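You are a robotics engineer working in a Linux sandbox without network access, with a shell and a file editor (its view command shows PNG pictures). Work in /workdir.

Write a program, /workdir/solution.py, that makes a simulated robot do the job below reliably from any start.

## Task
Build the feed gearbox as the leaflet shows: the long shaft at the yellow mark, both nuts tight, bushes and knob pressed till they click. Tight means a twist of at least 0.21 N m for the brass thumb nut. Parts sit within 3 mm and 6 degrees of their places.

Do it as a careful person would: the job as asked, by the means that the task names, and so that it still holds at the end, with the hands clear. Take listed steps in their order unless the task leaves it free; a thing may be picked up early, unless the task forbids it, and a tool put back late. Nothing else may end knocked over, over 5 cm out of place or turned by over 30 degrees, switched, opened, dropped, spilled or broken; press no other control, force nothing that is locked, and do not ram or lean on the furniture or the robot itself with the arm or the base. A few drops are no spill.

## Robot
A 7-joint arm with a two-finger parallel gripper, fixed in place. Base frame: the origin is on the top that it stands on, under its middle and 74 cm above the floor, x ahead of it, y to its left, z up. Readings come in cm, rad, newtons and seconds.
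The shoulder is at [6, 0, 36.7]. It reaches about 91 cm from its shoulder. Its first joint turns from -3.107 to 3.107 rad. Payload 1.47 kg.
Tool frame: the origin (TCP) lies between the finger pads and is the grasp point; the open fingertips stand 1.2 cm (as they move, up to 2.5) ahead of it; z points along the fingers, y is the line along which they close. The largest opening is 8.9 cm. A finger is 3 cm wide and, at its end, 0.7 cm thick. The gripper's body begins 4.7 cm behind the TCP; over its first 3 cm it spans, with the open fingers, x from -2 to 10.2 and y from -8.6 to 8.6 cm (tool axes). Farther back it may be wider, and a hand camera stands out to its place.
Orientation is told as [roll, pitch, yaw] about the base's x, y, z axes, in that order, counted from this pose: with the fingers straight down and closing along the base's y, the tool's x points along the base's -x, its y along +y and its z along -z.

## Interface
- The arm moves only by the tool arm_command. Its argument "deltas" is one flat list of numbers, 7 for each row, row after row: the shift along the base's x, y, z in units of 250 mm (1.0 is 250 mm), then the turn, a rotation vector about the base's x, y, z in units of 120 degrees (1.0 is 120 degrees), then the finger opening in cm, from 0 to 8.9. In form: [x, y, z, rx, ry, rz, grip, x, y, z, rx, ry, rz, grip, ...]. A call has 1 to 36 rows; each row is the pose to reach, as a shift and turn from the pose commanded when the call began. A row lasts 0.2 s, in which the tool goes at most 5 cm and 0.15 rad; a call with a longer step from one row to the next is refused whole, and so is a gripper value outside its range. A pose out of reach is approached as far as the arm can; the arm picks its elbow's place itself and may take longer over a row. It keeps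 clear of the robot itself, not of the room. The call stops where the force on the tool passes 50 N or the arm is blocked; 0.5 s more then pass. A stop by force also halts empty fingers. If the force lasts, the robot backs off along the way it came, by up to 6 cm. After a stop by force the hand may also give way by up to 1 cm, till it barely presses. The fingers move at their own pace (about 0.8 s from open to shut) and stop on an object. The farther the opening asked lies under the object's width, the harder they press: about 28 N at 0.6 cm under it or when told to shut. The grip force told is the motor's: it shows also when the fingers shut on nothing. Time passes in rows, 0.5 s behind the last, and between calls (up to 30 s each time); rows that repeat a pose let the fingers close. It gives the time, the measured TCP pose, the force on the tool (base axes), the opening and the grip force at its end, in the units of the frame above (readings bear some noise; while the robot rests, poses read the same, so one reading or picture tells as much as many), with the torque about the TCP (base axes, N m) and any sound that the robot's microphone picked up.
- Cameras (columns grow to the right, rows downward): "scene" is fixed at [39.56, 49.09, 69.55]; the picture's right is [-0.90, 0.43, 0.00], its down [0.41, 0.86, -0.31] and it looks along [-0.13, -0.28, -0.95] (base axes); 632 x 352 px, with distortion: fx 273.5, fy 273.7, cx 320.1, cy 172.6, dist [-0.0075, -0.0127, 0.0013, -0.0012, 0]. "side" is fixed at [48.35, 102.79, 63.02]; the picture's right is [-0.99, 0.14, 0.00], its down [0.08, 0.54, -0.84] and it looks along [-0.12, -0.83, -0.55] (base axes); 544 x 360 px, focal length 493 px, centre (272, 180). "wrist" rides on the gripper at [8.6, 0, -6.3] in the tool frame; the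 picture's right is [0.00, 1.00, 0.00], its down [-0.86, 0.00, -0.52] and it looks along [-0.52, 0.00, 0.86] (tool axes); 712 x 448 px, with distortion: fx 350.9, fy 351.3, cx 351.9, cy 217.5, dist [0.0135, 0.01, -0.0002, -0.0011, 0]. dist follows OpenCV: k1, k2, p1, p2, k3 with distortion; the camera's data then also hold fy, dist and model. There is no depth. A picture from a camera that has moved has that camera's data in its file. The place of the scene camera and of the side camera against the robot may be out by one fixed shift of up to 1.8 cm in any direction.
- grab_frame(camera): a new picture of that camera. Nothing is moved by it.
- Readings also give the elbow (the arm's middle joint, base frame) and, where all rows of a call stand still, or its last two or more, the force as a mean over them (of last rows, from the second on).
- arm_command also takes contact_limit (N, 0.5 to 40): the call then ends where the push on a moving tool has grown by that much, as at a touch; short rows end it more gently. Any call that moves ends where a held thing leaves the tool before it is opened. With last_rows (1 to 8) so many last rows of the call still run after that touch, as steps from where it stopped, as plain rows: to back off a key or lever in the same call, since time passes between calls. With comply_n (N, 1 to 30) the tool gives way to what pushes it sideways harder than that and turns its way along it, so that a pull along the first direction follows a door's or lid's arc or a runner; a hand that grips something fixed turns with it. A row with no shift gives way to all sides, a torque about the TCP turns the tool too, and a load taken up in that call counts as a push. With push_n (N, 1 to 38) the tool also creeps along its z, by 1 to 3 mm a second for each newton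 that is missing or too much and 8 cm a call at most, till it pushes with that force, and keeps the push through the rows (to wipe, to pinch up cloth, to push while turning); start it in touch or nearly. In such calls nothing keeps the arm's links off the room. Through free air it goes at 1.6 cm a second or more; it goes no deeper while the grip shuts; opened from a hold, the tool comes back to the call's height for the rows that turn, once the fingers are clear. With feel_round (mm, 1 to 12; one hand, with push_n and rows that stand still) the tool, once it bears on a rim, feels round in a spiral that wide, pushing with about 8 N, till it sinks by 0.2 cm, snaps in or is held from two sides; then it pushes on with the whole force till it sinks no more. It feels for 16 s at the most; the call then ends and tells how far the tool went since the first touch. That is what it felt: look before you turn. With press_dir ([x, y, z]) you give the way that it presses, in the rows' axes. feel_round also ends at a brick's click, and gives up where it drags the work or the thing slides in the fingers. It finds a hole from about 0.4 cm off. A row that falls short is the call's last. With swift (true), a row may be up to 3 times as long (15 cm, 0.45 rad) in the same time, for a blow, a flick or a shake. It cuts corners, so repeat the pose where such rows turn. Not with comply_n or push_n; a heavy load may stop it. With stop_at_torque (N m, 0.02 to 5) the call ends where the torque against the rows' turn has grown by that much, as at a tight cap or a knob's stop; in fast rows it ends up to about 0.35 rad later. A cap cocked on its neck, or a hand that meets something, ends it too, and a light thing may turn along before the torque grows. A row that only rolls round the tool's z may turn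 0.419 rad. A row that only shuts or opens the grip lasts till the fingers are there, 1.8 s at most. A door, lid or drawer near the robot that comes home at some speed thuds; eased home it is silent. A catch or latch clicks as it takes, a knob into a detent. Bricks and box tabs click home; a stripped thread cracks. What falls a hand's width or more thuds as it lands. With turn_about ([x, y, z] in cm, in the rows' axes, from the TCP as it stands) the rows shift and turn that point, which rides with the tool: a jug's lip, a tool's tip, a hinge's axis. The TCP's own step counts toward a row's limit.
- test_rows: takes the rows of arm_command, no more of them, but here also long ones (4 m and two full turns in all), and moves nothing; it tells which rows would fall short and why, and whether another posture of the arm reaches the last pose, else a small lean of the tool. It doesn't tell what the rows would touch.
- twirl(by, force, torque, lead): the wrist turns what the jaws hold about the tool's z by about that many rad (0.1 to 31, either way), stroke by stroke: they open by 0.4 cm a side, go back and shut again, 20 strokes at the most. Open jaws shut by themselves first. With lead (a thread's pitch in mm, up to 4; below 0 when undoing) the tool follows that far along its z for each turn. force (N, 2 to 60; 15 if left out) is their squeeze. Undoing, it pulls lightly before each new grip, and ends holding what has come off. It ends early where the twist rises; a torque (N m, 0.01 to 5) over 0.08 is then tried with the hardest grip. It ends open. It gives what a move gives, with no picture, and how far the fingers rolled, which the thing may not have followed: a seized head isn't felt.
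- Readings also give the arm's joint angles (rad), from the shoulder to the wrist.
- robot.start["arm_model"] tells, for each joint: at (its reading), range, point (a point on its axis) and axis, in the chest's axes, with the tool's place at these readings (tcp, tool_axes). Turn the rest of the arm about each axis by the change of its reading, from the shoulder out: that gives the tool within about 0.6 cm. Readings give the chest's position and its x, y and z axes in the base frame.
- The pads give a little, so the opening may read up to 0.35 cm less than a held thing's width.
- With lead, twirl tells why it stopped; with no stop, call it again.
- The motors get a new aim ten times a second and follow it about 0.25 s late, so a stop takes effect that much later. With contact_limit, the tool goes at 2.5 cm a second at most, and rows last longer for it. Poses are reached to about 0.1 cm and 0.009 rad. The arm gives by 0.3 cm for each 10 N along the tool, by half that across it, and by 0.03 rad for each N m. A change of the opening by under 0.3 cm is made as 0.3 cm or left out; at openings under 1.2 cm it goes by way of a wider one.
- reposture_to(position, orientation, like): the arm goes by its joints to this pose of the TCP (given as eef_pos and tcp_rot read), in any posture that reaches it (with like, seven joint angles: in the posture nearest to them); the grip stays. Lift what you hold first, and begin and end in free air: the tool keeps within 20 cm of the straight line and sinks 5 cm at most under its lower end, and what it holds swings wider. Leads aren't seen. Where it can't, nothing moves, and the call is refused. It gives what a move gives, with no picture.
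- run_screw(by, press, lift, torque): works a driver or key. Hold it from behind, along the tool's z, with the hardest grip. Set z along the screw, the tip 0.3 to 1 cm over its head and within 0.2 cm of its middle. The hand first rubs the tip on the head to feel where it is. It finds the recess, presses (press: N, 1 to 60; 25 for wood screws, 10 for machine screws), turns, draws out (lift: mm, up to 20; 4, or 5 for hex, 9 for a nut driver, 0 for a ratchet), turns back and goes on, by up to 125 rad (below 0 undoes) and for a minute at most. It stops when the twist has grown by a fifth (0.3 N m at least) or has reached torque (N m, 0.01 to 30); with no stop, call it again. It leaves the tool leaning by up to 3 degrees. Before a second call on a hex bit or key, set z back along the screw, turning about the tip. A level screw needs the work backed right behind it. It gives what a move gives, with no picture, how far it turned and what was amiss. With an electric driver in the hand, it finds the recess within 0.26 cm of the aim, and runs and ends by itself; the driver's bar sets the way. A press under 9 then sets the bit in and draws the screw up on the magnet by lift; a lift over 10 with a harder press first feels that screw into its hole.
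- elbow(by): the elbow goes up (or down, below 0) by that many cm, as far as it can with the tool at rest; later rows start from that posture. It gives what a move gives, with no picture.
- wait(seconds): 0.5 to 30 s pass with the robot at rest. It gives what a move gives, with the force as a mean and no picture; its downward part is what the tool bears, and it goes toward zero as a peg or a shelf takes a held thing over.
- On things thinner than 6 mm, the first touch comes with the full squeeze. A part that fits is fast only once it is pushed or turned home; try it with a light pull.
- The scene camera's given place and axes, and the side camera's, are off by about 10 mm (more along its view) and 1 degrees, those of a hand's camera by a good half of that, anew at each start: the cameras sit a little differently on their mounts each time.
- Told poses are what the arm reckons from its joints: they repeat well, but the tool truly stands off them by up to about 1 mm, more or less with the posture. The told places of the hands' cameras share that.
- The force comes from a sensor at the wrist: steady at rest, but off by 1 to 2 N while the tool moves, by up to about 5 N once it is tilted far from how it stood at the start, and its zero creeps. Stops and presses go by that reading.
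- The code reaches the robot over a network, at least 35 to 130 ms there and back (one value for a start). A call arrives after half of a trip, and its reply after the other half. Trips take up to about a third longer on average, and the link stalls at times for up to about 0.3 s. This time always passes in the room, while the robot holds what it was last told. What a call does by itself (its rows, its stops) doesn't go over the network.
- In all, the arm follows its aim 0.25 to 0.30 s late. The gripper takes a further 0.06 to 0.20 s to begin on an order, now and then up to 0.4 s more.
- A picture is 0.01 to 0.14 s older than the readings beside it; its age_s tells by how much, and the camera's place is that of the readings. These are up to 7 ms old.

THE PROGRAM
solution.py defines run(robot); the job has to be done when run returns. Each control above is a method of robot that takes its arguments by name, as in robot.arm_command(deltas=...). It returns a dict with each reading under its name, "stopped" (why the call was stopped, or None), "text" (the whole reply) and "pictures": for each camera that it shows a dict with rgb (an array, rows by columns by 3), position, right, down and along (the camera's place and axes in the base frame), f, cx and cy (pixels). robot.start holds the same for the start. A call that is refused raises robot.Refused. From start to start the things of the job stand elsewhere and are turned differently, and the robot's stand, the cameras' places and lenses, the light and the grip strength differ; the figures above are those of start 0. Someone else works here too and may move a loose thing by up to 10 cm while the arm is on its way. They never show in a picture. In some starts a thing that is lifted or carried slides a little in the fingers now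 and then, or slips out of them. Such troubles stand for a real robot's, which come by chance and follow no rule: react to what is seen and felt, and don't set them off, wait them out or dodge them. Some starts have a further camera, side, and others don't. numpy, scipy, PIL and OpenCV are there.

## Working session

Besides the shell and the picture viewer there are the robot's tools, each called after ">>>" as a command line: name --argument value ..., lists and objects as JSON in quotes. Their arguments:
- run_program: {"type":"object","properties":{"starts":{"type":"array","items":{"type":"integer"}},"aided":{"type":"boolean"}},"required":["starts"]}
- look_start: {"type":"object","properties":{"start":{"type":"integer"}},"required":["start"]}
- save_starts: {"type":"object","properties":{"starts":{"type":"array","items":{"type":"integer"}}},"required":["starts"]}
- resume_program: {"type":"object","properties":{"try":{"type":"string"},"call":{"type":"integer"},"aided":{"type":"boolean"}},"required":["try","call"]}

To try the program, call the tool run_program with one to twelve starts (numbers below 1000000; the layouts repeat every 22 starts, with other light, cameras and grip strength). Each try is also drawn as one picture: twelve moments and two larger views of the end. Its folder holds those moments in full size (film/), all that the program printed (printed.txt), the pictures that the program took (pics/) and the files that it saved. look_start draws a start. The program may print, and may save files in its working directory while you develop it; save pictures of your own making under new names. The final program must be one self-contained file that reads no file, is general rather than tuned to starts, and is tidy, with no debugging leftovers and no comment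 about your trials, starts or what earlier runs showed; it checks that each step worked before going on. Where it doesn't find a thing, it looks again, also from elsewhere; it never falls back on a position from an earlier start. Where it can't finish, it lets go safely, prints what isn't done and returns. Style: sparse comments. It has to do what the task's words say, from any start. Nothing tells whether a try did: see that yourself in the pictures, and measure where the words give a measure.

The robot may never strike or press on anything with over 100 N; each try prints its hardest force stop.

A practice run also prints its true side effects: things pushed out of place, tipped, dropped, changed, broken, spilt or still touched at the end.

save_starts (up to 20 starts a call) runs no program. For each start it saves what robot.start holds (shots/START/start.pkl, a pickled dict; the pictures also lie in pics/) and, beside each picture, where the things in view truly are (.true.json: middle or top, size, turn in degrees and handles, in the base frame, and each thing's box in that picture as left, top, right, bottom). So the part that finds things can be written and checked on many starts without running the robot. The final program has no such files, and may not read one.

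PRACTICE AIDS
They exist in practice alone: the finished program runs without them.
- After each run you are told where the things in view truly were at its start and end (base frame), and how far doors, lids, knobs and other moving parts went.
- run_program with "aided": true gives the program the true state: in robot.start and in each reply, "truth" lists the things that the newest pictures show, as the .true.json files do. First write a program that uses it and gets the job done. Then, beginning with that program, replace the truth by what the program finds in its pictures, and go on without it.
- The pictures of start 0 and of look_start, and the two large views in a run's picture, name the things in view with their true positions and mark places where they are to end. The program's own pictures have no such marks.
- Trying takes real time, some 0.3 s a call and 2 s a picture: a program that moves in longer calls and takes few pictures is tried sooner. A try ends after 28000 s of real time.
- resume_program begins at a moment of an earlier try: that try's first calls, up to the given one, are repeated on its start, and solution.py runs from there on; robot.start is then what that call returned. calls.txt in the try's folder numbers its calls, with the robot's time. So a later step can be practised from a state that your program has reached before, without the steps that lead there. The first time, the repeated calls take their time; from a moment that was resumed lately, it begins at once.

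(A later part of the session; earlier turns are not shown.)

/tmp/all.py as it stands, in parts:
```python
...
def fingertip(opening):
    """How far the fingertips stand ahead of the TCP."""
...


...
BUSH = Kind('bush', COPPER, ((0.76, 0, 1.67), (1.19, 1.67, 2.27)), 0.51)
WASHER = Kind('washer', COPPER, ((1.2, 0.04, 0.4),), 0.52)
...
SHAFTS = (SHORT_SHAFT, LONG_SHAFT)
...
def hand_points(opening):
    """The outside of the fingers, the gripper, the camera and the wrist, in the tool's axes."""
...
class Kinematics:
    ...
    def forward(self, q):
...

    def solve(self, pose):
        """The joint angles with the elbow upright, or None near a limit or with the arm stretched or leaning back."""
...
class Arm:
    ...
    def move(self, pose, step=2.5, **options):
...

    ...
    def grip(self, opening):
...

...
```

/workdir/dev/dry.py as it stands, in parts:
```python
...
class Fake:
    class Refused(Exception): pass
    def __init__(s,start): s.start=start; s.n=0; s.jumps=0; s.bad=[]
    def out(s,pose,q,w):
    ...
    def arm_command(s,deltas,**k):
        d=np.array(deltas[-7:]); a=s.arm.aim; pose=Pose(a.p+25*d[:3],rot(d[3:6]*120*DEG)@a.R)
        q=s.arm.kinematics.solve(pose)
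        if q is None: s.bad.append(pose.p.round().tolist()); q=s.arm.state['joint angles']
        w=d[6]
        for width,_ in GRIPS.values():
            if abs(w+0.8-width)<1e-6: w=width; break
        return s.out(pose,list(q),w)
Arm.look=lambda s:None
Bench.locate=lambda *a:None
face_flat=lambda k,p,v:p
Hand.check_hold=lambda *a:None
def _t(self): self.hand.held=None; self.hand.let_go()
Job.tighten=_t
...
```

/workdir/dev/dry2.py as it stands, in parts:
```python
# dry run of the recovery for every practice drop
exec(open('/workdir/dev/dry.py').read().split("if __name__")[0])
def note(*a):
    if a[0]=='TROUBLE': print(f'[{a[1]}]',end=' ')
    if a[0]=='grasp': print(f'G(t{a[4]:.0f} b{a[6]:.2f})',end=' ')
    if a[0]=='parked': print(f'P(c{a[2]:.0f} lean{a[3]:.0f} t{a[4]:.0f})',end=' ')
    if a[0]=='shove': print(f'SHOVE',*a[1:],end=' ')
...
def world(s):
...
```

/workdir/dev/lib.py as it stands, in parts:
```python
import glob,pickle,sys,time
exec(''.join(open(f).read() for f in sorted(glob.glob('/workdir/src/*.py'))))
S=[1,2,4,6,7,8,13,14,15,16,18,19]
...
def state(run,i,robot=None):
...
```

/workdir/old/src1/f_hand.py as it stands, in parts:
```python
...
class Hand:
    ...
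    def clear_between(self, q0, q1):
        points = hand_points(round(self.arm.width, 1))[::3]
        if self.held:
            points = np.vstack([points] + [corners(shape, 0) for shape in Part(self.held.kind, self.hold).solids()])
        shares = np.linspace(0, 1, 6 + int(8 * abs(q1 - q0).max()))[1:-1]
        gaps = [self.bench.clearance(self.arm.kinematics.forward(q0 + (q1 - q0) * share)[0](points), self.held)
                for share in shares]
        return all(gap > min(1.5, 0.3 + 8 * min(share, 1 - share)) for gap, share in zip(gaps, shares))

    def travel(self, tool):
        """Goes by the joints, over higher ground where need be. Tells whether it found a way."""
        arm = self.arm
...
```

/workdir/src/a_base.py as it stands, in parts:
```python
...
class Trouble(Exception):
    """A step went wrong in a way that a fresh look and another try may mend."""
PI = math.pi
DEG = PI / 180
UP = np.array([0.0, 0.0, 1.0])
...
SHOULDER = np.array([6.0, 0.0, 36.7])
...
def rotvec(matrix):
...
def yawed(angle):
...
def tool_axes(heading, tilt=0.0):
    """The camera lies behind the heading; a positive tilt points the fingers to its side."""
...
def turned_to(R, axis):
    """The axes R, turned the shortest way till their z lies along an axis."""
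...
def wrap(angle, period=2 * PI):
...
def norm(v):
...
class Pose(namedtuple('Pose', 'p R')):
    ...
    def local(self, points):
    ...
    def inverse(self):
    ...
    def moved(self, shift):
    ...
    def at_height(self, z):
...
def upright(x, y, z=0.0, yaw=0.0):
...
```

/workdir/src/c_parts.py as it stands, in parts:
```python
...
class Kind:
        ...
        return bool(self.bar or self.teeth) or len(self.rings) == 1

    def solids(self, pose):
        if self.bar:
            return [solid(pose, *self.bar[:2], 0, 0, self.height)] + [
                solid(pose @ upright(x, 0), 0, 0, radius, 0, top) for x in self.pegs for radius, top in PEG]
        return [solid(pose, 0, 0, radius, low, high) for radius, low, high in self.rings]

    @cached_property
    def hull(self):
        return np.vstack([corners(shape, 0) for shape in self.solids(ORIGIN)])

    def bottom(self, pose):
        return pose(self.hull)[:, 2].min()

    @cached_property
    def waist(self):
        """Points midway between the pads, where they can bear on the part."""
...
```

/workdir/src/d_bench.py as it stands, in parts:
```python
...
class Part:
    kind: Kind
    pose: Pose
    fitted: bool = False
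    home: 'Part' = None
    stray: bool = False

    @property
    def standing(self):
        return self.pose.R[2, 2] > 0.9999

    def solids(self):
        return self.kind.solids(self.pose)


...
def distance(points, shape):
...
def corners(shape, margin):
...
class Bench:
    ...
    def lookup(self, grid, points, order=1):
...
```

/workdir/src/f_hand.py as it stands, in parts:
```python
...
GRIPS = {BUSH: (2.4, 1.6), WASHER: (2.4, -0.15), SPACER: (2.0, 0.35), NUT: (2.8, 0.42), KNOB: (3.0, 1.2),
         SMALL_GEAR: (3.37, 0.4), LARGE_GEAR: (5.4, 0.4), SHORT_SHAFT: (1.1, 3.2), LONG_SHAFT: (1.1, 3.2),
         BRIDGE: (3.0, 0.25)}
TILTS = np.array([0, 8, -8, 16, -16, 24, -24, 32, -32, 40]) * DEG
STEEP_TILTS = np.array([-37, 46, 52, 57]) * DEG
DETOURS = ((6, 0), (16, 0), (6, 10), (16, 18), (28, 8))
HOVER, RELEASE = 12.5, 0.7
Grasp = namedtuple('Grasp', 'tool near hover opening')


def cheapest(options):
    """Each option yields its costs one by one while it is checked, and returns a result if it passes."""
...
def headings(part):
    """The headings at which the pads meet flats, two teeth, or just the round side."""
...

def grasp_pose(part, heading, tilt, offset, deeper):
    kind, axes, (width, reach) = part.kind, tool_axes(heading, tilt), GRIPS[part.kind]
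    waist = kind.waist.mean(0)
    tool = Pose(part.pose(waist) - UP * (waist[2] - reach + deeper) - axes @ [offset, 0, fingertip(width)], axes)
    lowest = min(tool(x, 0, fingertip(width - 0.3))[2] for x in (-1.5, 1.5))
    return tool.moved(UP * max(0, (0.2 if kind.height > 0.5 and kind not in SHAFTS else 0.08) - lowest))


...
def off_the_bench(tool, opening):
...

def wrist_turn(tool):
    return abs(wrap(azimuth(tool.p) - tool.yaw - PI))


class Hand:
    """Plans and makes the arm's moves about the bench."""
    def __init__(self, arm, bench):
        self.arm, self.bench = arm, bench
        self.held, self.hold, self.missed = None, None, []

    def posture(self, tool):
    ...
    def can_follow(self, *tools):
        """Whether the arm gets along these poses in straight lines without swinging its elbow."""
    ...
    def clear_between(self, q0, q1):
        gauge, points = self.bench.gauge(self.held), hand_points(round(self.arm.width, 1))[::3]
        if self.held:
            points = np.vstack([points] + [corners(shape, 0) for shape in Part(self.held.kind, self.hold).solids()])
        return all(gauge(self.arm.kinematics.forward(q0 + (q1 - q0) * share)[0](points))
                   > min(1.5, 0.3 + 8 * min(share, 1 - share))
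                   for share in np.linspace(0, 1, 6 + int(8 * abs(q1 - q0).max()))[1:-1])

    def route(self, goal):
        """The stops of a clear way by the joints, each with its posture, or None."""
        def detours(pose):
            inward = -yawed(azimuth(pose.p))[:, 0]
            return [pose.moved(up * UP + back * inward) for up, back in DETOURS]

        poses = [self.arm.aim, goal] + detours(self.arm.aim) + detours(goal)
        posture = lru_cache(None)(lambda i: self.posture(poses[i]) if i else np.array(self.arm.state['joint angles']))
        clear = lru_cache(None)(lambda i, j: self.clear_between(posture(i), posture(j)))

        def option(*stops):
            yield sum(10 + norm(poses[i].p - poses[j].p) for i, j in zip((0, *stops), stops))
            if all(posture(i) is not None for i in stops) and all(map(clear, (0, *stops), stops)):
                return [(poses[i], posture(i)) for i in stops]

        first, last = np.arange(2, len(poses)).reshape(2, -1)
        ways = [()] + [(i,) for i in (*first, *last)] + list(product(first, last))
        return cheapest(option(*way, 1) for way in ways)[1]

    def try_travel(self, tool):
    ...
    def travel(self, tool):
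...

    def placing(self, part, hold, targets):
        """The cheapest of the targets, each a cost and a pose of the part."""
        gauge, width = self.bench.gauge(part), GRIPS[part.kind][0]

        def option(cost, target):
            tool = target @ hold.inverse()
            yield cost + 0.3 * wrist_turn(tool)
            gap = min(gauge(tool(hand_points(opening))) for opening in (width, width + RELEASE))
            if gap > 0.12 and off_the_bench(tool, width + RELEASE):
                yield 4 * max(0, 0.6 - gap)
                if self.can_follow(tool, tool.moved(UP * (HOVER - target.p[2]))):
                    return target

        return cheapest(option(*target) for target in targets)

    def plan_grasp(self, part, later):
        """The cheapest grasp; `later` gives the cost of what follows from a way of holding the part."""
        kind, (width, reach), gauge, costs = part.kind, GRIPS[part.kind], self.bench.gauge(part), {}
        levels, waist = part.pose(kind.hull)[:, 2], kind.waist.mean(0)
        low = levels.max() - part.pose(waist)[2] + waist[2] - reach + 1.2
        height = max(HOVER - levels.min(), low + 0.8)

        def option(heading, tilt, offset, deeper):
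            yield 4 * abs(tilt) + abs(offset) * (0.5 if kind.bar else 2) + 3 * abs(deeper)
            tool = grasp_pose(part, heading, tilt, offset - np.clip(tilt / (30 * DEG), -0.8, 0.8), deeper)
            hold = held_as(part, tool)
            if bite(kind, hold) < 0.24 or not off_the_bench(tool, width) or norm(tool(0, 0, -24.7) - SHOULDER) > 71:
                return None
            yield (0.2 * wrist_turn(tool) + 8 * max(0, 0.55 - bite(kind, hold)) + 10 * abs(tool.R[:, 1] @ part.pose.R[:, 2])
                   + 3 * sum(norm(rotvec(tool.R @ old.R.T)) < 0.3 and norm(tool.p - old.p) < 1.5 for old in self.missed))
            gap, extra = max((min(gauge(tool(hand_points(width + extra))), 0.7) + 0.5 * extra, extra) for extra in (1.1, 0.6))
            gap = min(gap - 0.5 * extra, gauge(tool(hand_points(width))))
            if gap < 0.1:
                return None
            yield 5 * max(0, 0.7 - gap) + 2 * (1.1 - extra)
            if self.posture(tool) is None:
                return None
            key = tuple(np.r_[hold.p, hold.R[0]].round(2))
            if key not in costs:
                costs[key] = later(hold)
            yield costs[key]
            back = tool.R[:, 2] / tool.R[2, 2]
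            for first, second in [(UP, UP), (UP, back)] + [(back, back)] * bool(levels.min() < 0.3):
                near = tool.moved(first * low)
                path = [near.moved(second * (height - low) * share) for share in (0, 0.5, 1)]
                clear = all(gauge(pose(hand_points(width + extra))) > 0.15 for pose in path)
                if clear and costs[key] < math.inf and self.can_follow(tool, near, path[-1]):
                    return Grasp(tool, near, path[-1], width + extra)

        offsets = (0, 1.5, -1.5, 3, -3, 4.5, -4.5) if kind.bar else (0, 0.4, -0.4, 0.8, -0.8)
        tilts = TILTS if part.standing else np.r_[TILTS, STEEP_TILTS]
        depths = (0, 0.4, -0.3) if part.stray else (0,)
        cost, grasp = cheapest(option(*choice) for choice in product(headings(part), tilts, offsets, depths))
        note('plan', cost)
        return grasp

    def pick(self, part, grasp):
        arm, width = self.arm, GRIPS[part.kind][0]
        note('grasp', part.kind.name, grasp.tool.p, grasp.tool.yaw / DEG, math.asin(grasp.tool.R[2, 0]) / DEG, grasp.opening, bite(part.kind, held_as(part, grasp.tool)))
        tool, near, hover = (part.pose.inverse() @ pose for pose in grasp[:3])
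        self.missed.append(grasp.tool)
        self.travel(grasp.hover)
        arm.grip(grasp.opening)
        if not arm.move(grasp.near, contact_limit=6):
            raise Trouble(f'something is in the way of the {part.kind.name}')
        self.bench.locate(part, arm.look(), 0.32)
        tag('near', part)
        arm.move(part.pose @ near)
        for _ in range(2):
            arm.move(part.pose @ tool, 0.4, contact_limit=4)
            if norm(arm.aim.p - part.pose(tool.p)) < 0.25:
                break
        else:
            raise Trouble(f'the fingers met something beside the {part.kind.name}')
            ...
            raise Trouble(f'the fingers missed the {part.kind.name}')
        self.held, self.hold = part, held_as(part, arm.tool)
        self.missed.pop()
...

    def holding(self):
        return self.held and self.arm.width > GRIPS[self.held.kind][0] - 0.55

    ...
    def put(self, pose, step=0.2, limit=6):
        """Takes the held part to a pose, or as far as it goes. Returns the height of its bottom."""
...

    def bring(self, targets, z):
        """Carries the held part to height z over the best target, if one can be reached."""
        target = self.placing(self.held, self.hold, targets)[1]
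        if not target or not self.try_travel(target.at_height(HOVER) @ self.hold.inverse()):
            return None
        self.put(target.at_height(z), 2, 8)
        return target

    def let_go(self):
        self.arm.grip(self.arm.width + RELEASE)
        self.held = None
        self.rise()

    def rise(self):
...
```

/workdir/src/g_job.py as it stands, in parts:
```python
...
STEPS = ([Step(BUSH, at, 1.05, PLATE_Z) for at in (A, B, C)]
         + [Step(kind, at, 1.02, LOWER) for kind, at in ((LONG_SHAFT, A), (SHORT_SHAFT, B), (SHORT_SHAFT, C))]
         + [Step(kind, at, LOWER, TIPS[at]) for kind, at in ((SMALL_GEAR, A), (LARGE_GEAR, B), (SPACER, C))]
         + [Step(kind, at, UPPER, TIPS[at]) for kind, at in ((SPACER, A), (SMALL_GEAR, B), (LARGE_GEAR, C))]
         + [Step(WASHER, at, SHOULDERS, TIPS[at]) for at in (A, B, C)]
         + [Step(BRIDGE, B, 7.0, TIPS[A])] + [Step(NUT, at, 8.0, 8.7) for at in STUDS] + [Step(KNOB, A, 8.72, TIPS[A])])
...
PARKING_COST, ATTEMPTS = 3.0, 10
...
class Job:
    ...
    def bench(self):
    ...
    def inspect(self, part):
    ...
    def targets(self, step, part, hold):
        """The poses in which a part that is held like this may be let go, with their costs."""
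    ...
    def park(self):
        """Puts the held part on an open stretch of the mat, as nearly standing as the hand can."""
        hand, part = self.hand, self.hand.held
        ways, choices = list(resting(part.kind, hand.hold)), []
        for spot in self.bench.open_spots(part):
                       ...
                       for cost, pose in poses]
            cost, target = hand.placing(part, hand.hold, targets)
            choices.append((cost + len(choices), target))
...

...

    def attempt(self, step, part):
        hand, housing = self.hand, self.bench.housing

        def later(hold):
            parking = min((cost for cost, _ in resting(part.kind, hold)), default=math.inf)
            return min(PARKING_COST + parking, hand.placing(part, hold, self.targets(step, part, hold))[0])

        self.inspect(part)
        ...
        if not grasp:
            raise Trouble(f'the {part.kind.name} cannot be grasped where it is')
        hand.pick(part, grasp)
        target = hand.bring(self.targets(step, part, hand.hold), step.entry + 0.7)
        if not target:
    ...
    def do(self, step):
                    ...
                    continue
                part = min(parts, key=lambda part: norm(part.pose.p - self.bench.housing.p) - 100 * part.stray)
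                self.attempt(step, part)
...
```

View /workdir/v/s2.png

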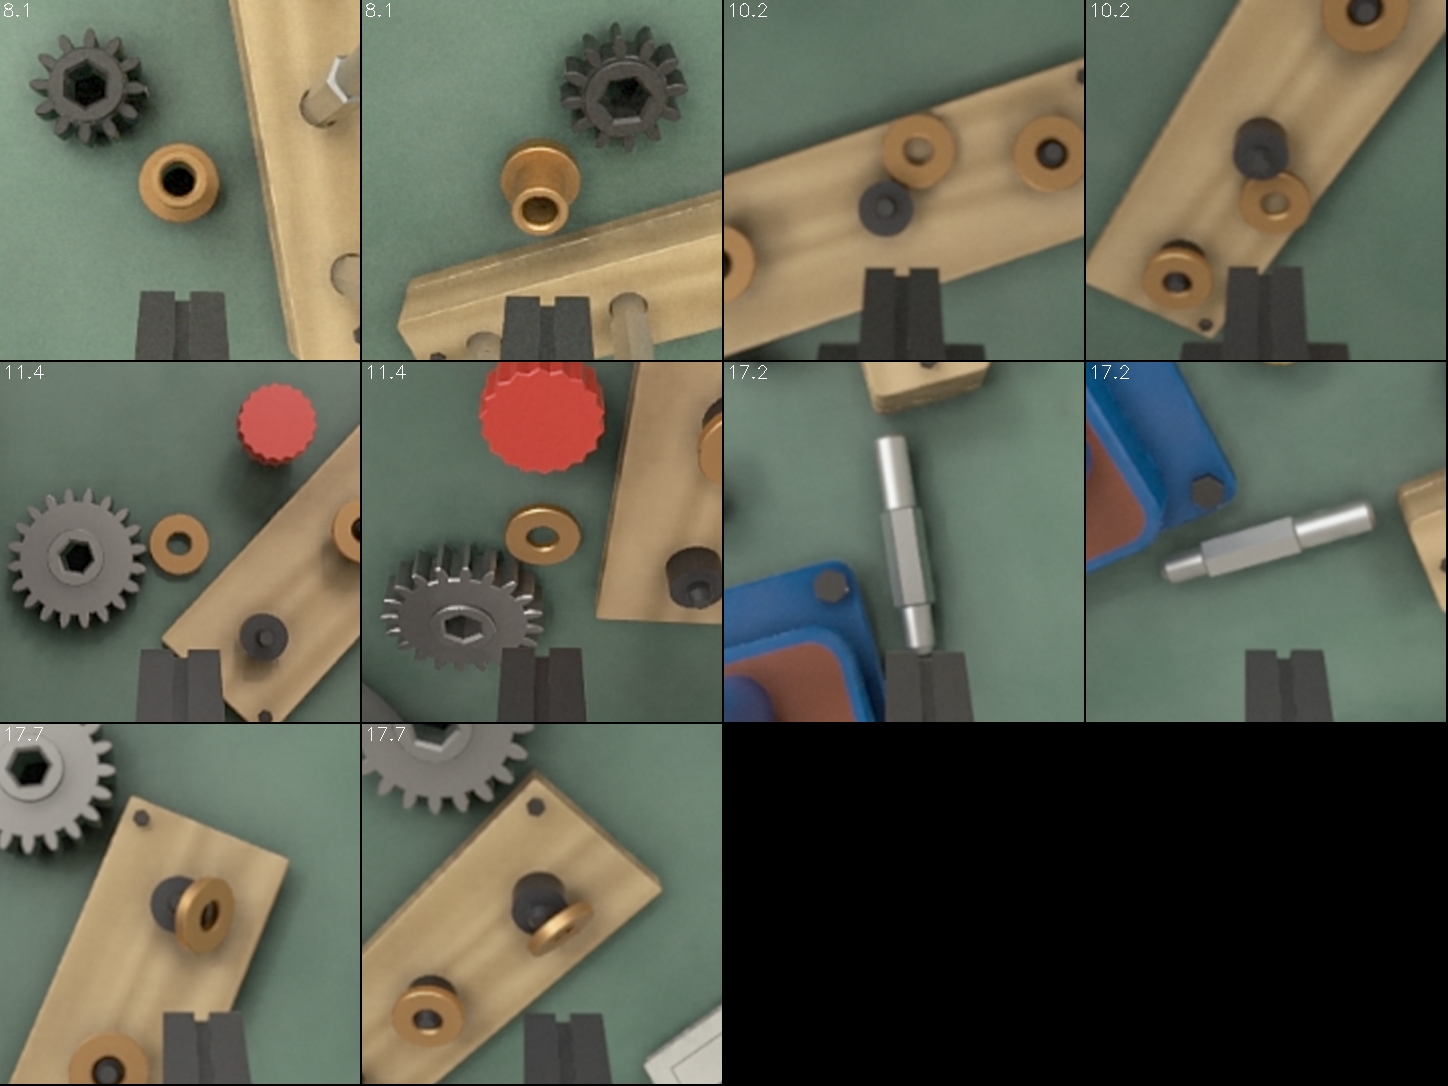

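```bash
cd /workdir && cat > dev/ed.py <<'E'
def sub(f,a,b,n=1):
    s=open(f).read(); assert s.count(a)==n,(f,a,s.count(a)); open(f,'w').write(s.replace(a,b))
def between(f,a,b,new):
    s=open(f).read(); i=s.index(a); j=s.index(b,i) if b else len(s); open(f,'w').write(s[:i]+new+s[j:])
a,b,c,d,e,f,g=['/workdir/src/'+n+'.py' for n in 'a_base b_view c_parts d_bench e_arm f_hand g_job'.split()]
E
python - <<'E'
exec(open('dev/ed.py').read())
between(c,"    @cached_property\n    def waist","    @cached_property\n    def outline","")
sub(f,"Grasp = namedtuple('Grasp', 'tool near hover opening')\n","""Grip = namedtuple('Grip', 'width waist depth')
Grasp = namedtuple('Grasp', 'grip tool near hover opening')
""")
between(f,"def grasp_pose(","def wrist_turn(",'''def grips(part):
    """Where the pads can bear: on the widest ring and, once a part has fallen over, on any long one."""
    def waist(low, high):
        return np.array([(x, 0, z) for x in (range(-9, 10) if kind.bar else [0]) for z in np.linspace(low, high, 11)])

    kind, (width, reach) = part.kind, GRIPS[part.kind]
    widest = waist(0, kind.height) if kind.bar else waist(*kind.widest[1:])
    yield Grip(width, widest, widest[:, 2].mean() - reach)
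    for radius, low, high in () if part.standing or kind.teeth else sorted(kind.rings)[:-1]:
        if high - low > 1.1:
            yield Grip(2 * radius, waist(low, high), 0.45)


def grasp_pose(part, grip, heading, tilt, offset, deeper):
    axes, thin = tool_axes(heading, tilt), part.kind in (WASHER, *SHAFTS)
    anchor = part.pose(grip.waist.mean(0)) - UP * (grip.depth + deeper)
    tool = Pose(anchor - axes @ [offset - np.clip(tilt / (30 * DEG), -0.8, 0.8), 0, fingertip(grip.width)], axes)
    lowest = min(tool(x, 0, fingertip(grip.width - 0.3))[2] for x in (-1.5, 1.5))
    return tool.moved(UP * max(0, (0.08 if thin else 0.2) - lowest))


def held_as(part, grip, tool):
    """The part's pose in the tool's axes, once the pads have centred it and squared it up."""
    hold, waist = tool.inverse() @ part.pose, grip.waist.mean(0)
    axis = hold.R[:, 2] * [1, 0, 1] / norm(hold.R[::2, 2])
    if part.kind.teeth or (part.kind in SHAFTS and part.standing):
        R = turned_to(hold.R, axis)
    else:
        R = np.c_[np.cross([0, 1, 0], axis), [0, 1, 0], axis]
    return Pose(hold(waist) * [1, 0, 1] - R @ waist, R)


def bite(kind, grip, hold):
    """How far inside the pads' edges the part is held; nothing if they would meet a wider ring first."""
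    x, _, z = hold(grip.waist).T
    wider = [shape for shape in kind.solids(hold) if shape[2] > grip.width / 2 + 0.06]
    if any(distance(hand_points(grip.width), shape).min() < 0.12 for shape in wider):
        return 0
    return np.minimum(1.5 - abs(x), fingertip(grip.width) - z).max()


def sunk(tool, opening):
    """How much higher the hand would have to be to keep off the bench."""
    points = hand_points(opening)
    return (np.minimum(0.04 + 0.15 * (fingertip(opening) - points[:, 2]), 0.8) - tool(points)[:, 2]).max()


def resting(kind, hold, span):
    """The ways to put a held part on the mat, each with its cost: standing, else lying, else upside down."""
    rests = ([(90, 30, 20)] if kind in SHAFTS else [(0, 0, 0)] if kind.bar else
             [(0, 12, 0), (90, 18, 20), (180, 12, 40)] if kind is BUSH else [(0, 18, 0), (90, 12, 20), (180, 12, 40)])
    swivel = math.atan2(-hold.R[0, 2], -hold.R[2, 2])
    for lean, (rest, slack, cost) in product(range(-180, 180, 6), rests):
        tilt = wrap(lean * DEG - swivel)
        off = abs((min(abs(lean), 180 - abs(lean)) if kind.reversible else abs(lean)) - rest)
        if off <= slack and STEEP_TILTS[0] <= tilt <= STEEP_TILTS[-1]:
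            pose = Pose(np.zeros(3), tool_axes(0, tilt) @ hold.R)
            pose = pose.moved(-pose(kind.middle) * [1, 1, 0] - UP * kind.bottom(pose))
            fall = max(0, sunk(pose @ hold.inverse(), span + RELEASE) + 0.01)
            if fall < (1.0 if rest == 90 else 0.3):
                yield cost + 0.2 * off + 3 * max(0, abs(tilt) - 0.4) + 8 * fall, pose.moved(UP * fall)


''')
sub(f,"self.held, self.hold, self.missed = None, None, []","self.held, self.hold, self.span, self.missed = None, None, 0.0, []")
sub(f,"""    def placing(self, part, hold, targets):""","""    def placing(self, part, hold, span, targets):""")
sub(f,"gauge, width = self.bench.gauge(part), GRIPS[part.kind][0]","gauge = self.bench.gauge(part)")
sub(f,"""            gap = min(gauge(tool(hand_points(opening))) for opening in (width, width + RELEASE))
            if gap > 0.12 and off_the_bench(tool, width + RELEASE):""","""            gap = min(gauge(tool(hand_points(opening))) for opening in (span, span + RELEASE))
            if gap > 0.12 and sunk(tool, span + RELEASE) <= 0:""")
between(f,"    def plan_grasp(","        note('grasp'",'''    def plan_grasp(self, part, later):
        """The cheapest grasp, or None; `later` gives the cost of what follows from a way of holding the part."""
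        kind, gauge, costs = part.kind, self.bench.gauge(part), {}
        levels = part.pose(kind.hull)[:, 2]

        def option(grip, heading, tilt, offset, deeper):
            yield 4 * abs(tilt) + abs(offset) * (0.5 if kind.bar else 2) + 3 * abs(deeper)
            tool, width = grasp_pose(part, grip, heading, tilt, offset, deeper), grip.width
            skew = abs(tool.R[:, 1] @ part.pose.R[:, 2])
            if skew > 0.5 or norm(tool(0, 0, -24.7) - SHOULDER) > 71:
                return None
            yield 0.2 * wrist_turn(tool) + 10 * skew + 3 * sum(
                norm(rotvec(tool.R @ old.R.T)) < 0.3 and norm(tool.p - old.p) < 1.5 for old in self.missed)
            hold = held_as(part, grip, tool)
            key = tuple(np.r_[width, hold.p, hold.R[0]].round(2))
            if key not in costs:
                depth = bite(kind, grip, hold)
                sound = depth > 0.22 and sunk(tool, width) <= 0
                costs[key] = 12 * max(0, 0.55 - depth) + later(hold, width) if sound else math.inf
            if costs[key] == math.inf:
                return None
            yield costs[key]
            gaps = {extra: min(gauge(tool(hand_points(width + extra))), 0.7) for extra in (1.1, 0.6)}
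            extra = max(gaps, key=lambda extra: gaps[extra] + 0.5 * extra)
            gap = min(gaps[extra], gauge(tool(hand_points(width))))
            if gap < 0.08:
                return None
            yield 5 * max(0, 0.7 - gap) + 2 * (1.1 - extra)
            low = levels.max() - tool(0, 0, fingertip(width))[2] + 1.2
            back, rest = tool.R[:, 2] / tool.R[2, 2], max(HOVER - levels.min() - low, 0.8)
            for first, second in [(UP, UP), (UP, back)] + [(back, back)] * bool(levels.min() < 0.3):
                path = [tool.moved(first * low + second * rest * share) for share in (0, 0.5, 1)]
                clear = all(gauge(pose(hand_points(width + extra))) > 0.15 for pose in path)
                if clear and self.can_follow(tool, path[0], path[-1]):
                    return Grasp(grip, tool, path[0], path[-1], width + extra)

        offsets = np.arange(-3, 4) * 1.5 if kind.bar else np.arange(-2, 3) * 0.4 if part.standing else np.arange(-4, 5) * 0.4
        tilts = TILTS if part.standing else np.r_[TILTS, STEEP_TILTS]
        depths = (0, 0.4, -0.28) if part.stray else (0,)
        cost, grasp = cheapest(option(*choice) for choice in product(grips(part), headings(part), tilts, offsets, depths))
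        note('plan', cost)
        return grasp

    def shove(self, part):
        """Pushes a part that the fingers can't get round to where it has more room."""
        arm, gauge, points = self.arm, self.bench.gauge(part), hand_points(0)
        hull, middle = part.pose(part.kind.hull), part.pose(part.kind.middle)
        body = hull[hull[:, 2] > hull[:, 2].min() + 0.2]

        def option(bearing, length, turn, aside, level):
            way, across = yawed(bearing).T[:2]
            yield 0.3 * length + abs(aside) + level + 6 * (2 - gauge(body + way * length)) + 3 * sum(
                norm(old.p - middle) < 3 and old.R[:, 0] @ way > 0.8 for old in self.missed)
            if min(gauge(body + way * far) for far in np.arange(0.5, length)) < min(gauge(body), 0) - 0.1:
                return None
            tip = middle + way * (((hull - middle) @ way).min() - 2) + across * aside
            start = Pose(tip, tool_axes(bearing + turn)).at_height(hull[:, 2].min() + level + fingertip(0))
            end = start.moved(way * (length + 0.5))
            path = [start.moved(way * far) for far in np.arange(0, length + 1)] + [start.moved(UP * z) for z in (2, 5, 9)]
            clear = level < np.ptp(hull[:, 2]) - 0.2 and all(gauge(tool(points)) > 0.12 for tool in path)
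            if clear and self.bench.lookup(self.bench.top, end.p[None])[0] > 5 and self.can_follow(path[-1], start, end):
                return path[-1], start, end, Pose(middle, yawed(bearing))

        along = math.atan2(*part.pose.R[1::-1, 2])
        plan = cheapest(option(*choice) for choice in product(
            along + np.arange(24) * PI / 12, (2.5, 5, 9), np.arange(4) * PI / 2, (0, 0.6, -0.6, 1.2, -1.2), (0.15, 0.5, 1.1)))[1]
        if not plan:
            raise Trouble(f'the {part.kind.name} lies where the fingers cannot get at it')
        hover, start, end, tried = plan
        note('shove', self.bench.housing.local(start.p).round(1), self.bench.housing.local(end.p).round(1))
        self.missed.append(tried)
        arm.grip(0)
        self.travel(hover)
        if arm.move(start, 0.5, contact_limit=4):
            arm.move(end, 0.5, contact_limit=6)
        part.pose = part.pose.moved(arm.aim.p * [1, 1, 0] - start.p * [1, 1, 0])
        self.rise()

    def pick(self, part, grasp):
        arm, width = self.arm, grasp.grip.width
''')
sub(f,"grasp.opening, bite(part.kind, held_as(part, grasp.tool)))","grasp.opening, bite(part.kind, grasp.grip, held_as(part, grasp.grip, grasp.tool)), width)")
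sub(f,"for pose in grasp[:3])","for pose in grasp[1:4])")
sub(f,"self.held, self.hold = part, held_as(part, arm.tool)","self.held, self.hold, self.span = part, held_as(part, grasp.grip, arm.tool), width")
sub(f,"return self.held and self.arm.width > GRIPS[self.held.kind][0] - 0.55","return self.held and self.arm.width > max(self.span - 0.55, 0.3)")
sub(f,"target = self.placing(self.held, self.hold, targets)[1]","target = self.placing(self.held, self.hold, self.span, targets)[1]")
sub(g,"list(resting(part.kind, hand.hold))","list(resting(part.kind, hand.hold, hand.span))")
sub(g,"hand.placing(part, hand.hold, targets)","hand.placing(part, hand.hold, hand.span, targets)")
sub(g,'''        def later(hold):
            parking = min((cost for cost, _ in resting(part.kind, hold)), default=math.inf)
            return min(PARKING_COST + parking, hand.placing(part, hold, self.targets(step, part, hold))[0])
''','''        def later(hold, span):
            parking = min((cost for cost, _ in resting(part.kind, hold, span)), default=math.inf)
            return min(PARKING_COST + parking, hand.placing(part, hold, span, self.targets(step, part, hold))[0])
''')
sub(g,'''            raise Trouble(f'the {part.kind.name} cannot be grasped where it is')
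''','''            hand.shove(part)
            raise Trouble(f'the {part.kind.name} had to be pushed clear')
''')
sub('dev/dry.py',"""        for width,_ in GRIPS.values():
            if abs(w+0.8-width)<1e-6: w=width; break
""","""        if s.span and abs(w-max(s.span-0.8,0))<1e-6: w=s.span
""")
sub('dev/dry.py',"s.bad=[]","s.bad=[]; s.span=0")
sub('dev/dry.py',"Arm.look=lambda s:None","""Arm.look=lambda s:None
_p=Hand.pick
def _pick(self,part,grasp):
    self.arm.robot.span=grasp.grip.width; _p(self,part,grasp)
Hand.pick=_pick""")
sub('dev/dry2.py',"b{a[6]:.2f})","b{a[6]:.2f} w{a[7]:.1f})")
E
export OMP_NUM_THREADS=1; (timeout 550 python dev/dry2.py 0 2 4 6 7 > /tmp/a.txt 2>&1 &); timeout 550 python dev/dry2.py 8 10 11 12 17 > /tmp/b.txt 2>&1; sleep 5; cat /tmp/a.txt /tmp/b.txt | grep -v 'lean 0 .*: G([^)]*) OK'
```

```text
0.1 knob lean 180 z0.00 at [-23.0, 1.0] : G(t-37 b0.71 w2.1) P(c23 lean102 t41) G(t-24 b0.86 w3.0) P(c3 lean12 t37) G(t0 b1.38 w3.0) OK  10 s
0.2 thumb nut lean 180 z0.00 at [26.0, 12.0] : G(t52 b0.54 w2.8) P(c23 lean102 t-26) G(t40 b0.66 w2.8) P(c4 lean18 t-32) G(t0 b1.06 w2.8) OK  5 s
0.3 short shaft lean 90 z0.00 at [26.0, 0.0] : G(t0 b0.51 w1.1) P(c20 lean90 t-0) G(t40 b0.25 w0.8) P(c21 lean90 t40) G(t40 b0.25 w0.8) P(c21 lean90 t40) G(t40 b0.25 w0.8) P(c21 lean90 t40) G(t40 b0.25 w0.8) P(c21 lean90 t40) G(t40 b0.25 w0.8) P(c21 lean90 t40) G(t40 b0.25 w0.8) P(c21 lean90 t40) G(t40 b0.25 w0.8) P(c21 lean90 t40) G(t40 b0.25 w0.8) P(c21 lean90 t40) G(t40 b0.25 w0.8) P(c21 lean90 t40) FAILED the short shaft could not be fitted  122 s
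0.4 bush lean 73 z0.00 at [23.0, -0.0] : G(t40 b0.53 w2.4) P(c1 lean0 t-33) G(t0 b0.67 w2.4) OK  4 s
2.0 long shaft lean 90 z0.00 at [21.0, -16.0] : G(t32 b0.30 w0.8) OK  7 s
2.1 knob lean 180 z0.00 at [-19.0, 1.0] : G(t-24 b0.82 w2.1) P(c30 lean102 t54) G(t0 b0.96 w3.0) P(c7 lean18 t55) G(t0 b1.38 w3.0) OK  14 s
2.2 thumb nut lean 180 z0.00 at [-8.0, 22.0] : G(t-37 b0.30 w2.8) P(c24 lean102 t41) G(t-32 b0.56 w2.8) P(c4 lean18 t40) G(t0 b1.06 w2.8) OK  8 s
2.3 small gear lean 0 z0.00 at [-25.0, 11.0] : G(t-32 b0.51 w3.4) P(c0 lean0 t-32) G(t0 b1.00 w3.4) OK  27 s
2.5 bush lean 76 z0.00 at [4.0, -13.0] : G(t-8 b0.48 w2.4) P(c6 lean12 t56) G(t0 b0.67 w2.4) OK  4 s
2.6 washer lean 51 z0.90 at [-29.0, -9.0] : G(t-37 b0.47 w2.4) P(c2 lean12 t2) G(t0 b0.27 w2.4) OK  3 s
4.2 knob lean 70 z0.00 at [-11.0, 16.0] : G(t0 b0.97 w3.0) P(c8 lean18 t52) G(t0 b1.38 w3.0) OK  6 s
4.3 bush lean 180 z0.00 at [10.0, 8.0] : G(t-37 b0.61 w1.5) P(c23 lean102 t41) G(t-24 b0.52 w2.4) P(c4 lean12 t40) G(t0 b0.67 w2.4) OK  10 s
6.1 knob lean 90 z0.00 at [-15.0, 3.0] : G(t-32 b0.50 w3.0) P(c3 lean6 t52) G(t0 b1.38 w3.0) OK  4 s
6.2 short shaft lean 90 z0.00 at [14.0, -7.0] : G(t40 b0.25 w0.8) OK  15 s
6.4 washer lean 28 z0.00 at [-30.0, -11.0] : G(t-32 b0.49 w2.4) P(c2 lean0 t-4) G(t0 b0.27 w2.4) OK  5 s
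6.5 small gear lean 10 z0.00 at [38.0, -0.0] : G(t40 b0.24 w3.4) P(c2 lean6 t43) G(t0 b1.00 w3.4) OK  5 s
7.0 long shaft lean 90 z0.00 at [33.0, -16.0] : G(t32 b0.30 w0.8) OK  8 s
8.1 bush lean 180 z0.00 at [22.0, -4.0] : G(t40 b0.77 w1.5) P(c24 lean108 t-32) G(t40 b0.53 w2.4) P(c1 lean0 t-36) G(t0 b0.67 w2.4) OK  13 s
10.0 knob lean 180 z0.00 at [-19.0, 2.0] : G(t-37 b0.71 w2.1) P(c23 lean102 t41) G(t-24 b0.86 w3.0) P(c2 lean6 t43) G(t0 b1.38 w3.0) OK  11 s
10.1 thumb nut lean 180 z0.00 at [26.0, 19.0] : G(t52 b0.54 w2.8) P(c23 lean102 t-26) G(t40 b0.66 w2.8) P(c4 lean18 t-32) G(t0 b1.06 w2.8) OK  5 s
10.2 washer lean 0 z0.90 at [-26.0, -10.0] : SHOVE [-22.3 -10.3   3.5] [-31.7 -11.6   3.5] [the washer had to be pushed clear] FAILED  [[26.0, -8.0, 5.0], [26.0, -8.0, 5.0], [26.0, -8.0, 5.0], [26.0, -8.0, 7.0], [26.0, -8.0, 7.0]] 36 s
10.4 bush lean 75 z0.00 at [21.0, 2.0] : G(t-8 b0.48 w2.4) P(c6 lean12 t55) G(t0 b0.67 w2.4) OK  5 s
11.0 large gear lean 8 z0.00 at [-11.0, -7.0] : G(t0 b0.99 w5.4) P(c0 lean0 t8) G(t0 b1.00 w5.4) OK  5 s
11.2 bush lean 76 z0.00 at [7.0, -15.0] : G(t-8 b0.48 w2.4) P(c6 lean12 t56) G(t0 b0.67 w2.4) OK  5 s
11.3 short shaft lean 90 z0.00 at [22.0, -11.0] : G(t8 b0.42 w1.1) P(c20 lean90 t8) G(t40 b0.25 w0.8) P(c21 lean90 t40) G(t40 b0.25 w0.8) P(c21 lean90 t40) G(t40 b0.25 w0.8) P(c21 lean90 t40) G(t40 b0.25 w0.8) P(c21 lean90 t40) G(t40 b0.25 w0.8) P(c21 lean90 t40) G(t40 b0.25 w0.8) P(c21 lean90 t40) G(t40 b0.25 w0.8) P(c21 lean90 t40) G(t40 b0.25 w0.8) P(c21 lean90 t40) G(t40 b0.25 w0.8) P(c21 lean90 t40) FAILED the short shaft could not be fitted  110 s
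11.4 washer lean 0 z0.00 at [-29.0, -3.0] : [the washer lies where the fingers cannot get at it] FAILED   10 s
17.1 thumb nut lean 180 z0.00 at [24.0, 10.0] : G(t52 b0.54 w2.8) P(c23 lean102 t-26) G(t46 b0.61 w2.8) P(c3 lean12 t-32) G(t0 b1.06 w2.8) OK  4 s
17.2 short shaft lean 90 z0.00 at [15.0, -6.0] : G(t8 b0.45 w1.0) P(c20 lean90 t8) G(t40 b0.25 w0.8) OK  23 s
17.3 bush lean 180 z0.00 at [21.0, 17.0] : G(t57 b0.70 w1.5) P(c21 lean96 t-27) G(t40 b0.53 w2.4) P(c1 lean0 t-36) G(t0 b0.67 w2.4) OK  9 s
17.4 small gear lean 25 z0.00 at [-3.0, 7.0] : G(t0 b0.94 w3.4) P(c0 lean0 t25) G(t0 b1.00 w3.4) OK  2 s
17.7 washer lean 53 z0.90 at [-18.0, -9.0] : G(t0 b0.44 w2.4) P(c4 lean18 t-35) G(t0 b0.27 w2.4) OK  4 s
```

```bash
cd /workdir && cat > dev/dbg.py <<'E'
exec(open('/workdir/dev/dry2.py').read().split("if __name__")[0])
J,rb,P=world(10); part=P[2]; h=J.hand; print(part.pose.p, J.bench.housing.p)
gauge=J.bench.gauge(part); grip=next(grips(part))
for hd in headings(part)[::3]:
    tool=grasp_pose(part,grip,hd,0,0,-0.28); hold=held_as(part,grip,tool)
    print(round(hd/DEG),round(bite(part.kind,grip,hold),2),[round(gauge(tool(hand_points(w))),2) for w in (2.4,3.0,3.5)],h.posture(tool) is not None,h.posture(tool.moved(UP*11)) is not None, J.arm.kinematics.solve(tool.moved(UP*11)) is not None)
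_r=Hand.route
def r(self,goal):
    o=_r(self,goal)
    if not o: print('NO ROUTE',goal.p.round(1),round(goal.lean/DEG),self.posture(goal), self.arm.aim.p.round(1))
    return o
Hand.route=r
J,rb,P=world(0); part=P[3]; step=STEPS[5]; b=J.bench
for st in STEPS[:5]:
    q=Part(st.kind,b.housing@upright(st.at,0,st.seat),True); J.fitted[st]=q; b.parts.append(q)
J.attempt(step,part); part=b.parts[-1]; J.attempt(step,part)
E
python dev/dbg.py
```

```text
Traceback (most recent call last):
  File "/workdir/dev/dbg.py", line 1, in <module>
    exec(open('/workdir/dev/dry2.py').read().split("if __name__")[0])
    ~~~~^^^^^^^^^^^^^^^^^^^^^^^^^^^^^^^^^^^^^^^^^^^^^^^^^^^^^^^^^^^^^
  File "<string>", line 2
    exec(open('/workdir/dev/dry.py').read().split("
                                                  ^
SyntaxError: unterminated string literal (detected at line 2)
```

```bash
cd /workdir && sed -i '1s/.*/exec(open("\/workdir\/dev\/dry2.py").read().rsplit("if __name__",1)[0])/' dev/dbg.py && python dev/dbg.py
```

```text
[28.60551894 -2.47467733  0.86      ] [39.95033579 22.38961451  0.        ]
0 0.27 [np.float64(-0.61), np.float64(-0.78), np.float64(-0.63)] False False False
30 0.27 [np.float64(-0.68), np.float64(-0.52), np.float64(-0.62)] True False False
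60 0.27 [np.float64(-0.37), np.float64(-0.22), np.float64(-0.03)] True False False
90 0.27 [np.float64(0.09), np.float64(-0.07), np.float64(-0.11)] True False False
120 0.27 [np.float64(-0.44), np.float64(-0.32), np.float64(-0.13)] True False False
150 0.27 [np.float64(-0.75), np.float64(-0.6), np.float64(-0.62)] True False False
180 0.27 [np.float64(-0.61), np.float64(-0.78), np.float64(-0.63)] True False False
210 0.27 [np.float64(-0.68), np.float64(-0.52), np.float64(-0.62)] True False False
240 0.27 [np.float64(-0.37), np.float64(-0.22), np.float64(-0.03)] True False False
270 0.27 [np.float64(0.09), np.float64(-0.07), np.float64(-0.11)] True False False
300 0.27 [np.float64(-0.44), np.float64(-0.32), np.float64(-0.13)] True False False
330 0.27 [np.float64(-0.75), np.float64(-0.6), np.float64(-0.62)] True False False
G(t0 b0.51 w1.1) P(c20 lean90 t-0) G(t40 b0.25 w0.8) NO ROUTE [39.4 18.8 19.7] 50 [2.63226366e-01 4.96500704e-01 2.05769340e-04 1.86488369e+00
 3.94067808e-01 1.58009254e+00 3.60243433e-01] [29.6 27.2 15.5]
P(c21 lean90 t40) 
```

```bash
cd /workdir && cat >> dev/dbg.py <<'E'
def r(self,goal):
    o=_r(self,goal)
    if not o:
        g=self.bench.gauge(self.held); pts=hand_points(round(self.arm.width,1))
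        part=np.vstack([corners(shape, 0) for shape in Part(self.held.kind, self.hold).solids()])
        print('start',g(self.arm.aim(pts)),g(self.arm.aim(part)),'goal',g(goal(pts)),g(goal(part)),g(goal.moved(-11.48*UP)(pts)), self.bench.housing.local(goal(11.5,0,-6)))
        for dz in (0,-3,-6,-9,-11.4,6,16): print(dz,round(g(goal.moved(dz*UP)(pts)),2),self.posture(goal.moved(dz*UP)) is not None)
        q0=np.array(self.arm.state['joint angles']); q1=self.posture(goal); print(q0.round(2))
        for s in np.linspace(0,1,9):
            T=self.arm.kinematics.forward(q0+(q1-q0)*s)[0]; print(T.p.round(1),round(g(T(pts)),2),round(g(T(part)),2))
    return o
Hand.route=r
J.attempt(step,b.parts[-1])
E
python dev/dbg.py | tail -19
```

```text
P(c21 lean90 t40) G(t40 b0.25 w0.8) start 2.0 2.0 goal 2.0 2.0 1.1253039524708939 [  3.18671055 -12.44774782  14.79689198]
0 2.0 True
-3 2.0 True
-6 2.0 True
-9 1.69 True
-11.4 1.13 True
6 2.0 True
16 2.0 True
[ 0.86  0.19  0.    3.07 -0.   -0.82 -0.  ]
[29.6 27.2 15.5] 2.0 2.0
[33.6 26.1 11.9] 2.0 2.0
[36.5 24.5  9.3] 1.63 1.38
[38.4 22.8  7.8] -0.47 -1.07
[39.4 21.4  7.5] -0.3 -1.21
[39.7 20.4  8.6] -0.15 -1.27
[39.6 19.8 11. ] 1.01 0.63
[39.4 19.4 14.8] 2.0 2.0
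[39.4 18.8 19.7] 2.0 2.0
P(c21 lean90 t40) 
```

```bash
cd /workdir && python - <<'E'
exec(open('dev/ed.py').read())
between(f,"        return all(gauge(self.arm.kinematics.forward(q0","    def route(",'''        shares = np.linspace(0, 1, 6 + int(8 * abs(q1 - q0).max()))
        tools = [self.arm.kinematics.forward(q0 + (q1 - q0) * share)[0] for share in shares]
        lowest = min(tools[0].p[2], tools[-1].p[2]) - 4.5
        return all(tool.p[2] > lowest and gauge(tool(points)) > min(1.5, 0.3 + 8 * min(share, 1 - share))
                   for tool, share in zip(tools[1:-1], shares[1:-1]))

''')
sub(f,'''            return [pose.moved(up * UP + back * inward) for up, back in DETOURS]
''','''            plumb = Pose(pose.p + 10 * UP + np.clip(norm((pose.p - SHOULDER)[:2]) - 45, -10, 20) * inward, tool_axes(pose.yaw))
            return [pose.moved(up * UP + back * inward) for up, back in DETOURS] + [plumb]
''')
between(f,"    def bring(","    def let_go(",'''    def bring(self, targets, z):
        """Carries the held part to height z over the best target that can be reached, if any."""
        for _ in range(4):
            target = self.placing(self.held, self.hold, self.span, targets)[1]
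            if target and self.try_travel(target.at_height(HOVER) @ self.hold.inverse()):
                self.put(target.at_height(z), 2, 8)
                return target
            targets = [other for other in targets if target and other[1] is not target]
        return None

''')
sub(f,"yield 4 * abs(tilt) + abs(offset) * (0.5 if kind.bar else 2) + 3 * abs(deeper)","yield (4 * abs(tilt) + abs(offset) * (0.5 if kind.bar else 2) + 3 * abs(deeper)\n                   + 4 * (grip.width < 1))")
between(g,"    def attempt(","        target = hand.bring(self.targets",'''    def plan(self, step, part):
        def later(hold, span):
            parking = min((cost for cost, _ in resting(part.kind, hold, span)), default=math.inf)
            targets = self.targets(step, part, hold) if part.kind is step.kind else []
            return min(PARKING_COST + parking, self.hand.placing(part, hold, span, targets)[0])

        return self.hand.plan_grasp(part, later)

    def make_room(self, step, part):
        """Sets a neighbour aside, or else pushes the part clear."""
        def gap(other):
            return min(distance(part.pose(part.kind.hull), shape).min() for shape in other.solids())

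        others = [other for other in self.bench.parts if other is not part and not (other.fitted or other.home)]
        for other in sorted((other for other in others if gap(other) < 2.5), key=gap):
            if self.plan(step, other):
                self.inspect(other)
                self.hand.pick(other, self.plan(step, other))
                return self.park()
        self.hand.shove(part)
        raise Trouble(f'the {part.kind.name} had to be pushed clear')

    def attempt(self, step, part):
        hand, housing = self.hand, self.bench.housing
        self.inspect(part)
        grasp = self.plan(step, part)
        if not grasp:
            part.hemmed_in += 1
            return self.make_room(step, part) if part.hemmed_in > 1 else None
        hand.pick(part, grasp)
''')
sub(d,"    stray: bool = False\n","    stray: bool = False\n    hemmed_in: int = 0\n")
sub(g,"key=lambda part: norm(part.pose.p - self.bench.housing.p) - 100 * part.stray)","key=lambda part: (part.hemmed_in, not part.stray, norm(part.pose.p - self.bench.housing.p)))")
E
export OMP_NUM_THREADS=1; (timeout 550 python dev/dry2.py 0.3 2.0 6.2 7.0 10.2 > /tmp/a.txt 2>&1 &); timeout 550 python dev/dry2.py 11.3 11.4 17.2 > /tmp/b.txt 2>&1; sleep 25; cat /tmp/a.txt /tmp/b.txt
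```

```text
0.3 short shaft lean 90 z0.00 at [26.0, 0.0] : G(t0 b0.51 w1.1) P(c20 lean90 t-0) G(t40 b0.27 w1.1) OK  21 s
2.0 long shaft lean 90 z0.00 at [21.0, -16.0] : G(t46 b0.28 w1.1) OK  8 s
6.2 short shaft lean 90 z0.00 at [14.0, -7.0] : G(t40 b0.27 w1.1) OK  18 s
7.0 long shaft lean 90 z0.00 at [33.0, -16.0] : G(t-32 b0.35 w1.1) OK  8 s
11.3 short shaft lean 90 z0.00 at [22.0, -11.0] : G(t8 b0.42 w1.1) P(c20 lean90 t8) G(t40 b0.27 w1.1) OK  24 s
11.4 washer lean 0 z0.00 at [-29.0, -3.0] : G(t0 b0.55 w2.4) OK  9 s
17.2 short shaft lean 90 z0.00 at [15.0, -6.0] : G(t8 b0.43 w1.1) P(c20 lean90 t8) G(t46 b0.28 w1.1) OK  24 s
```

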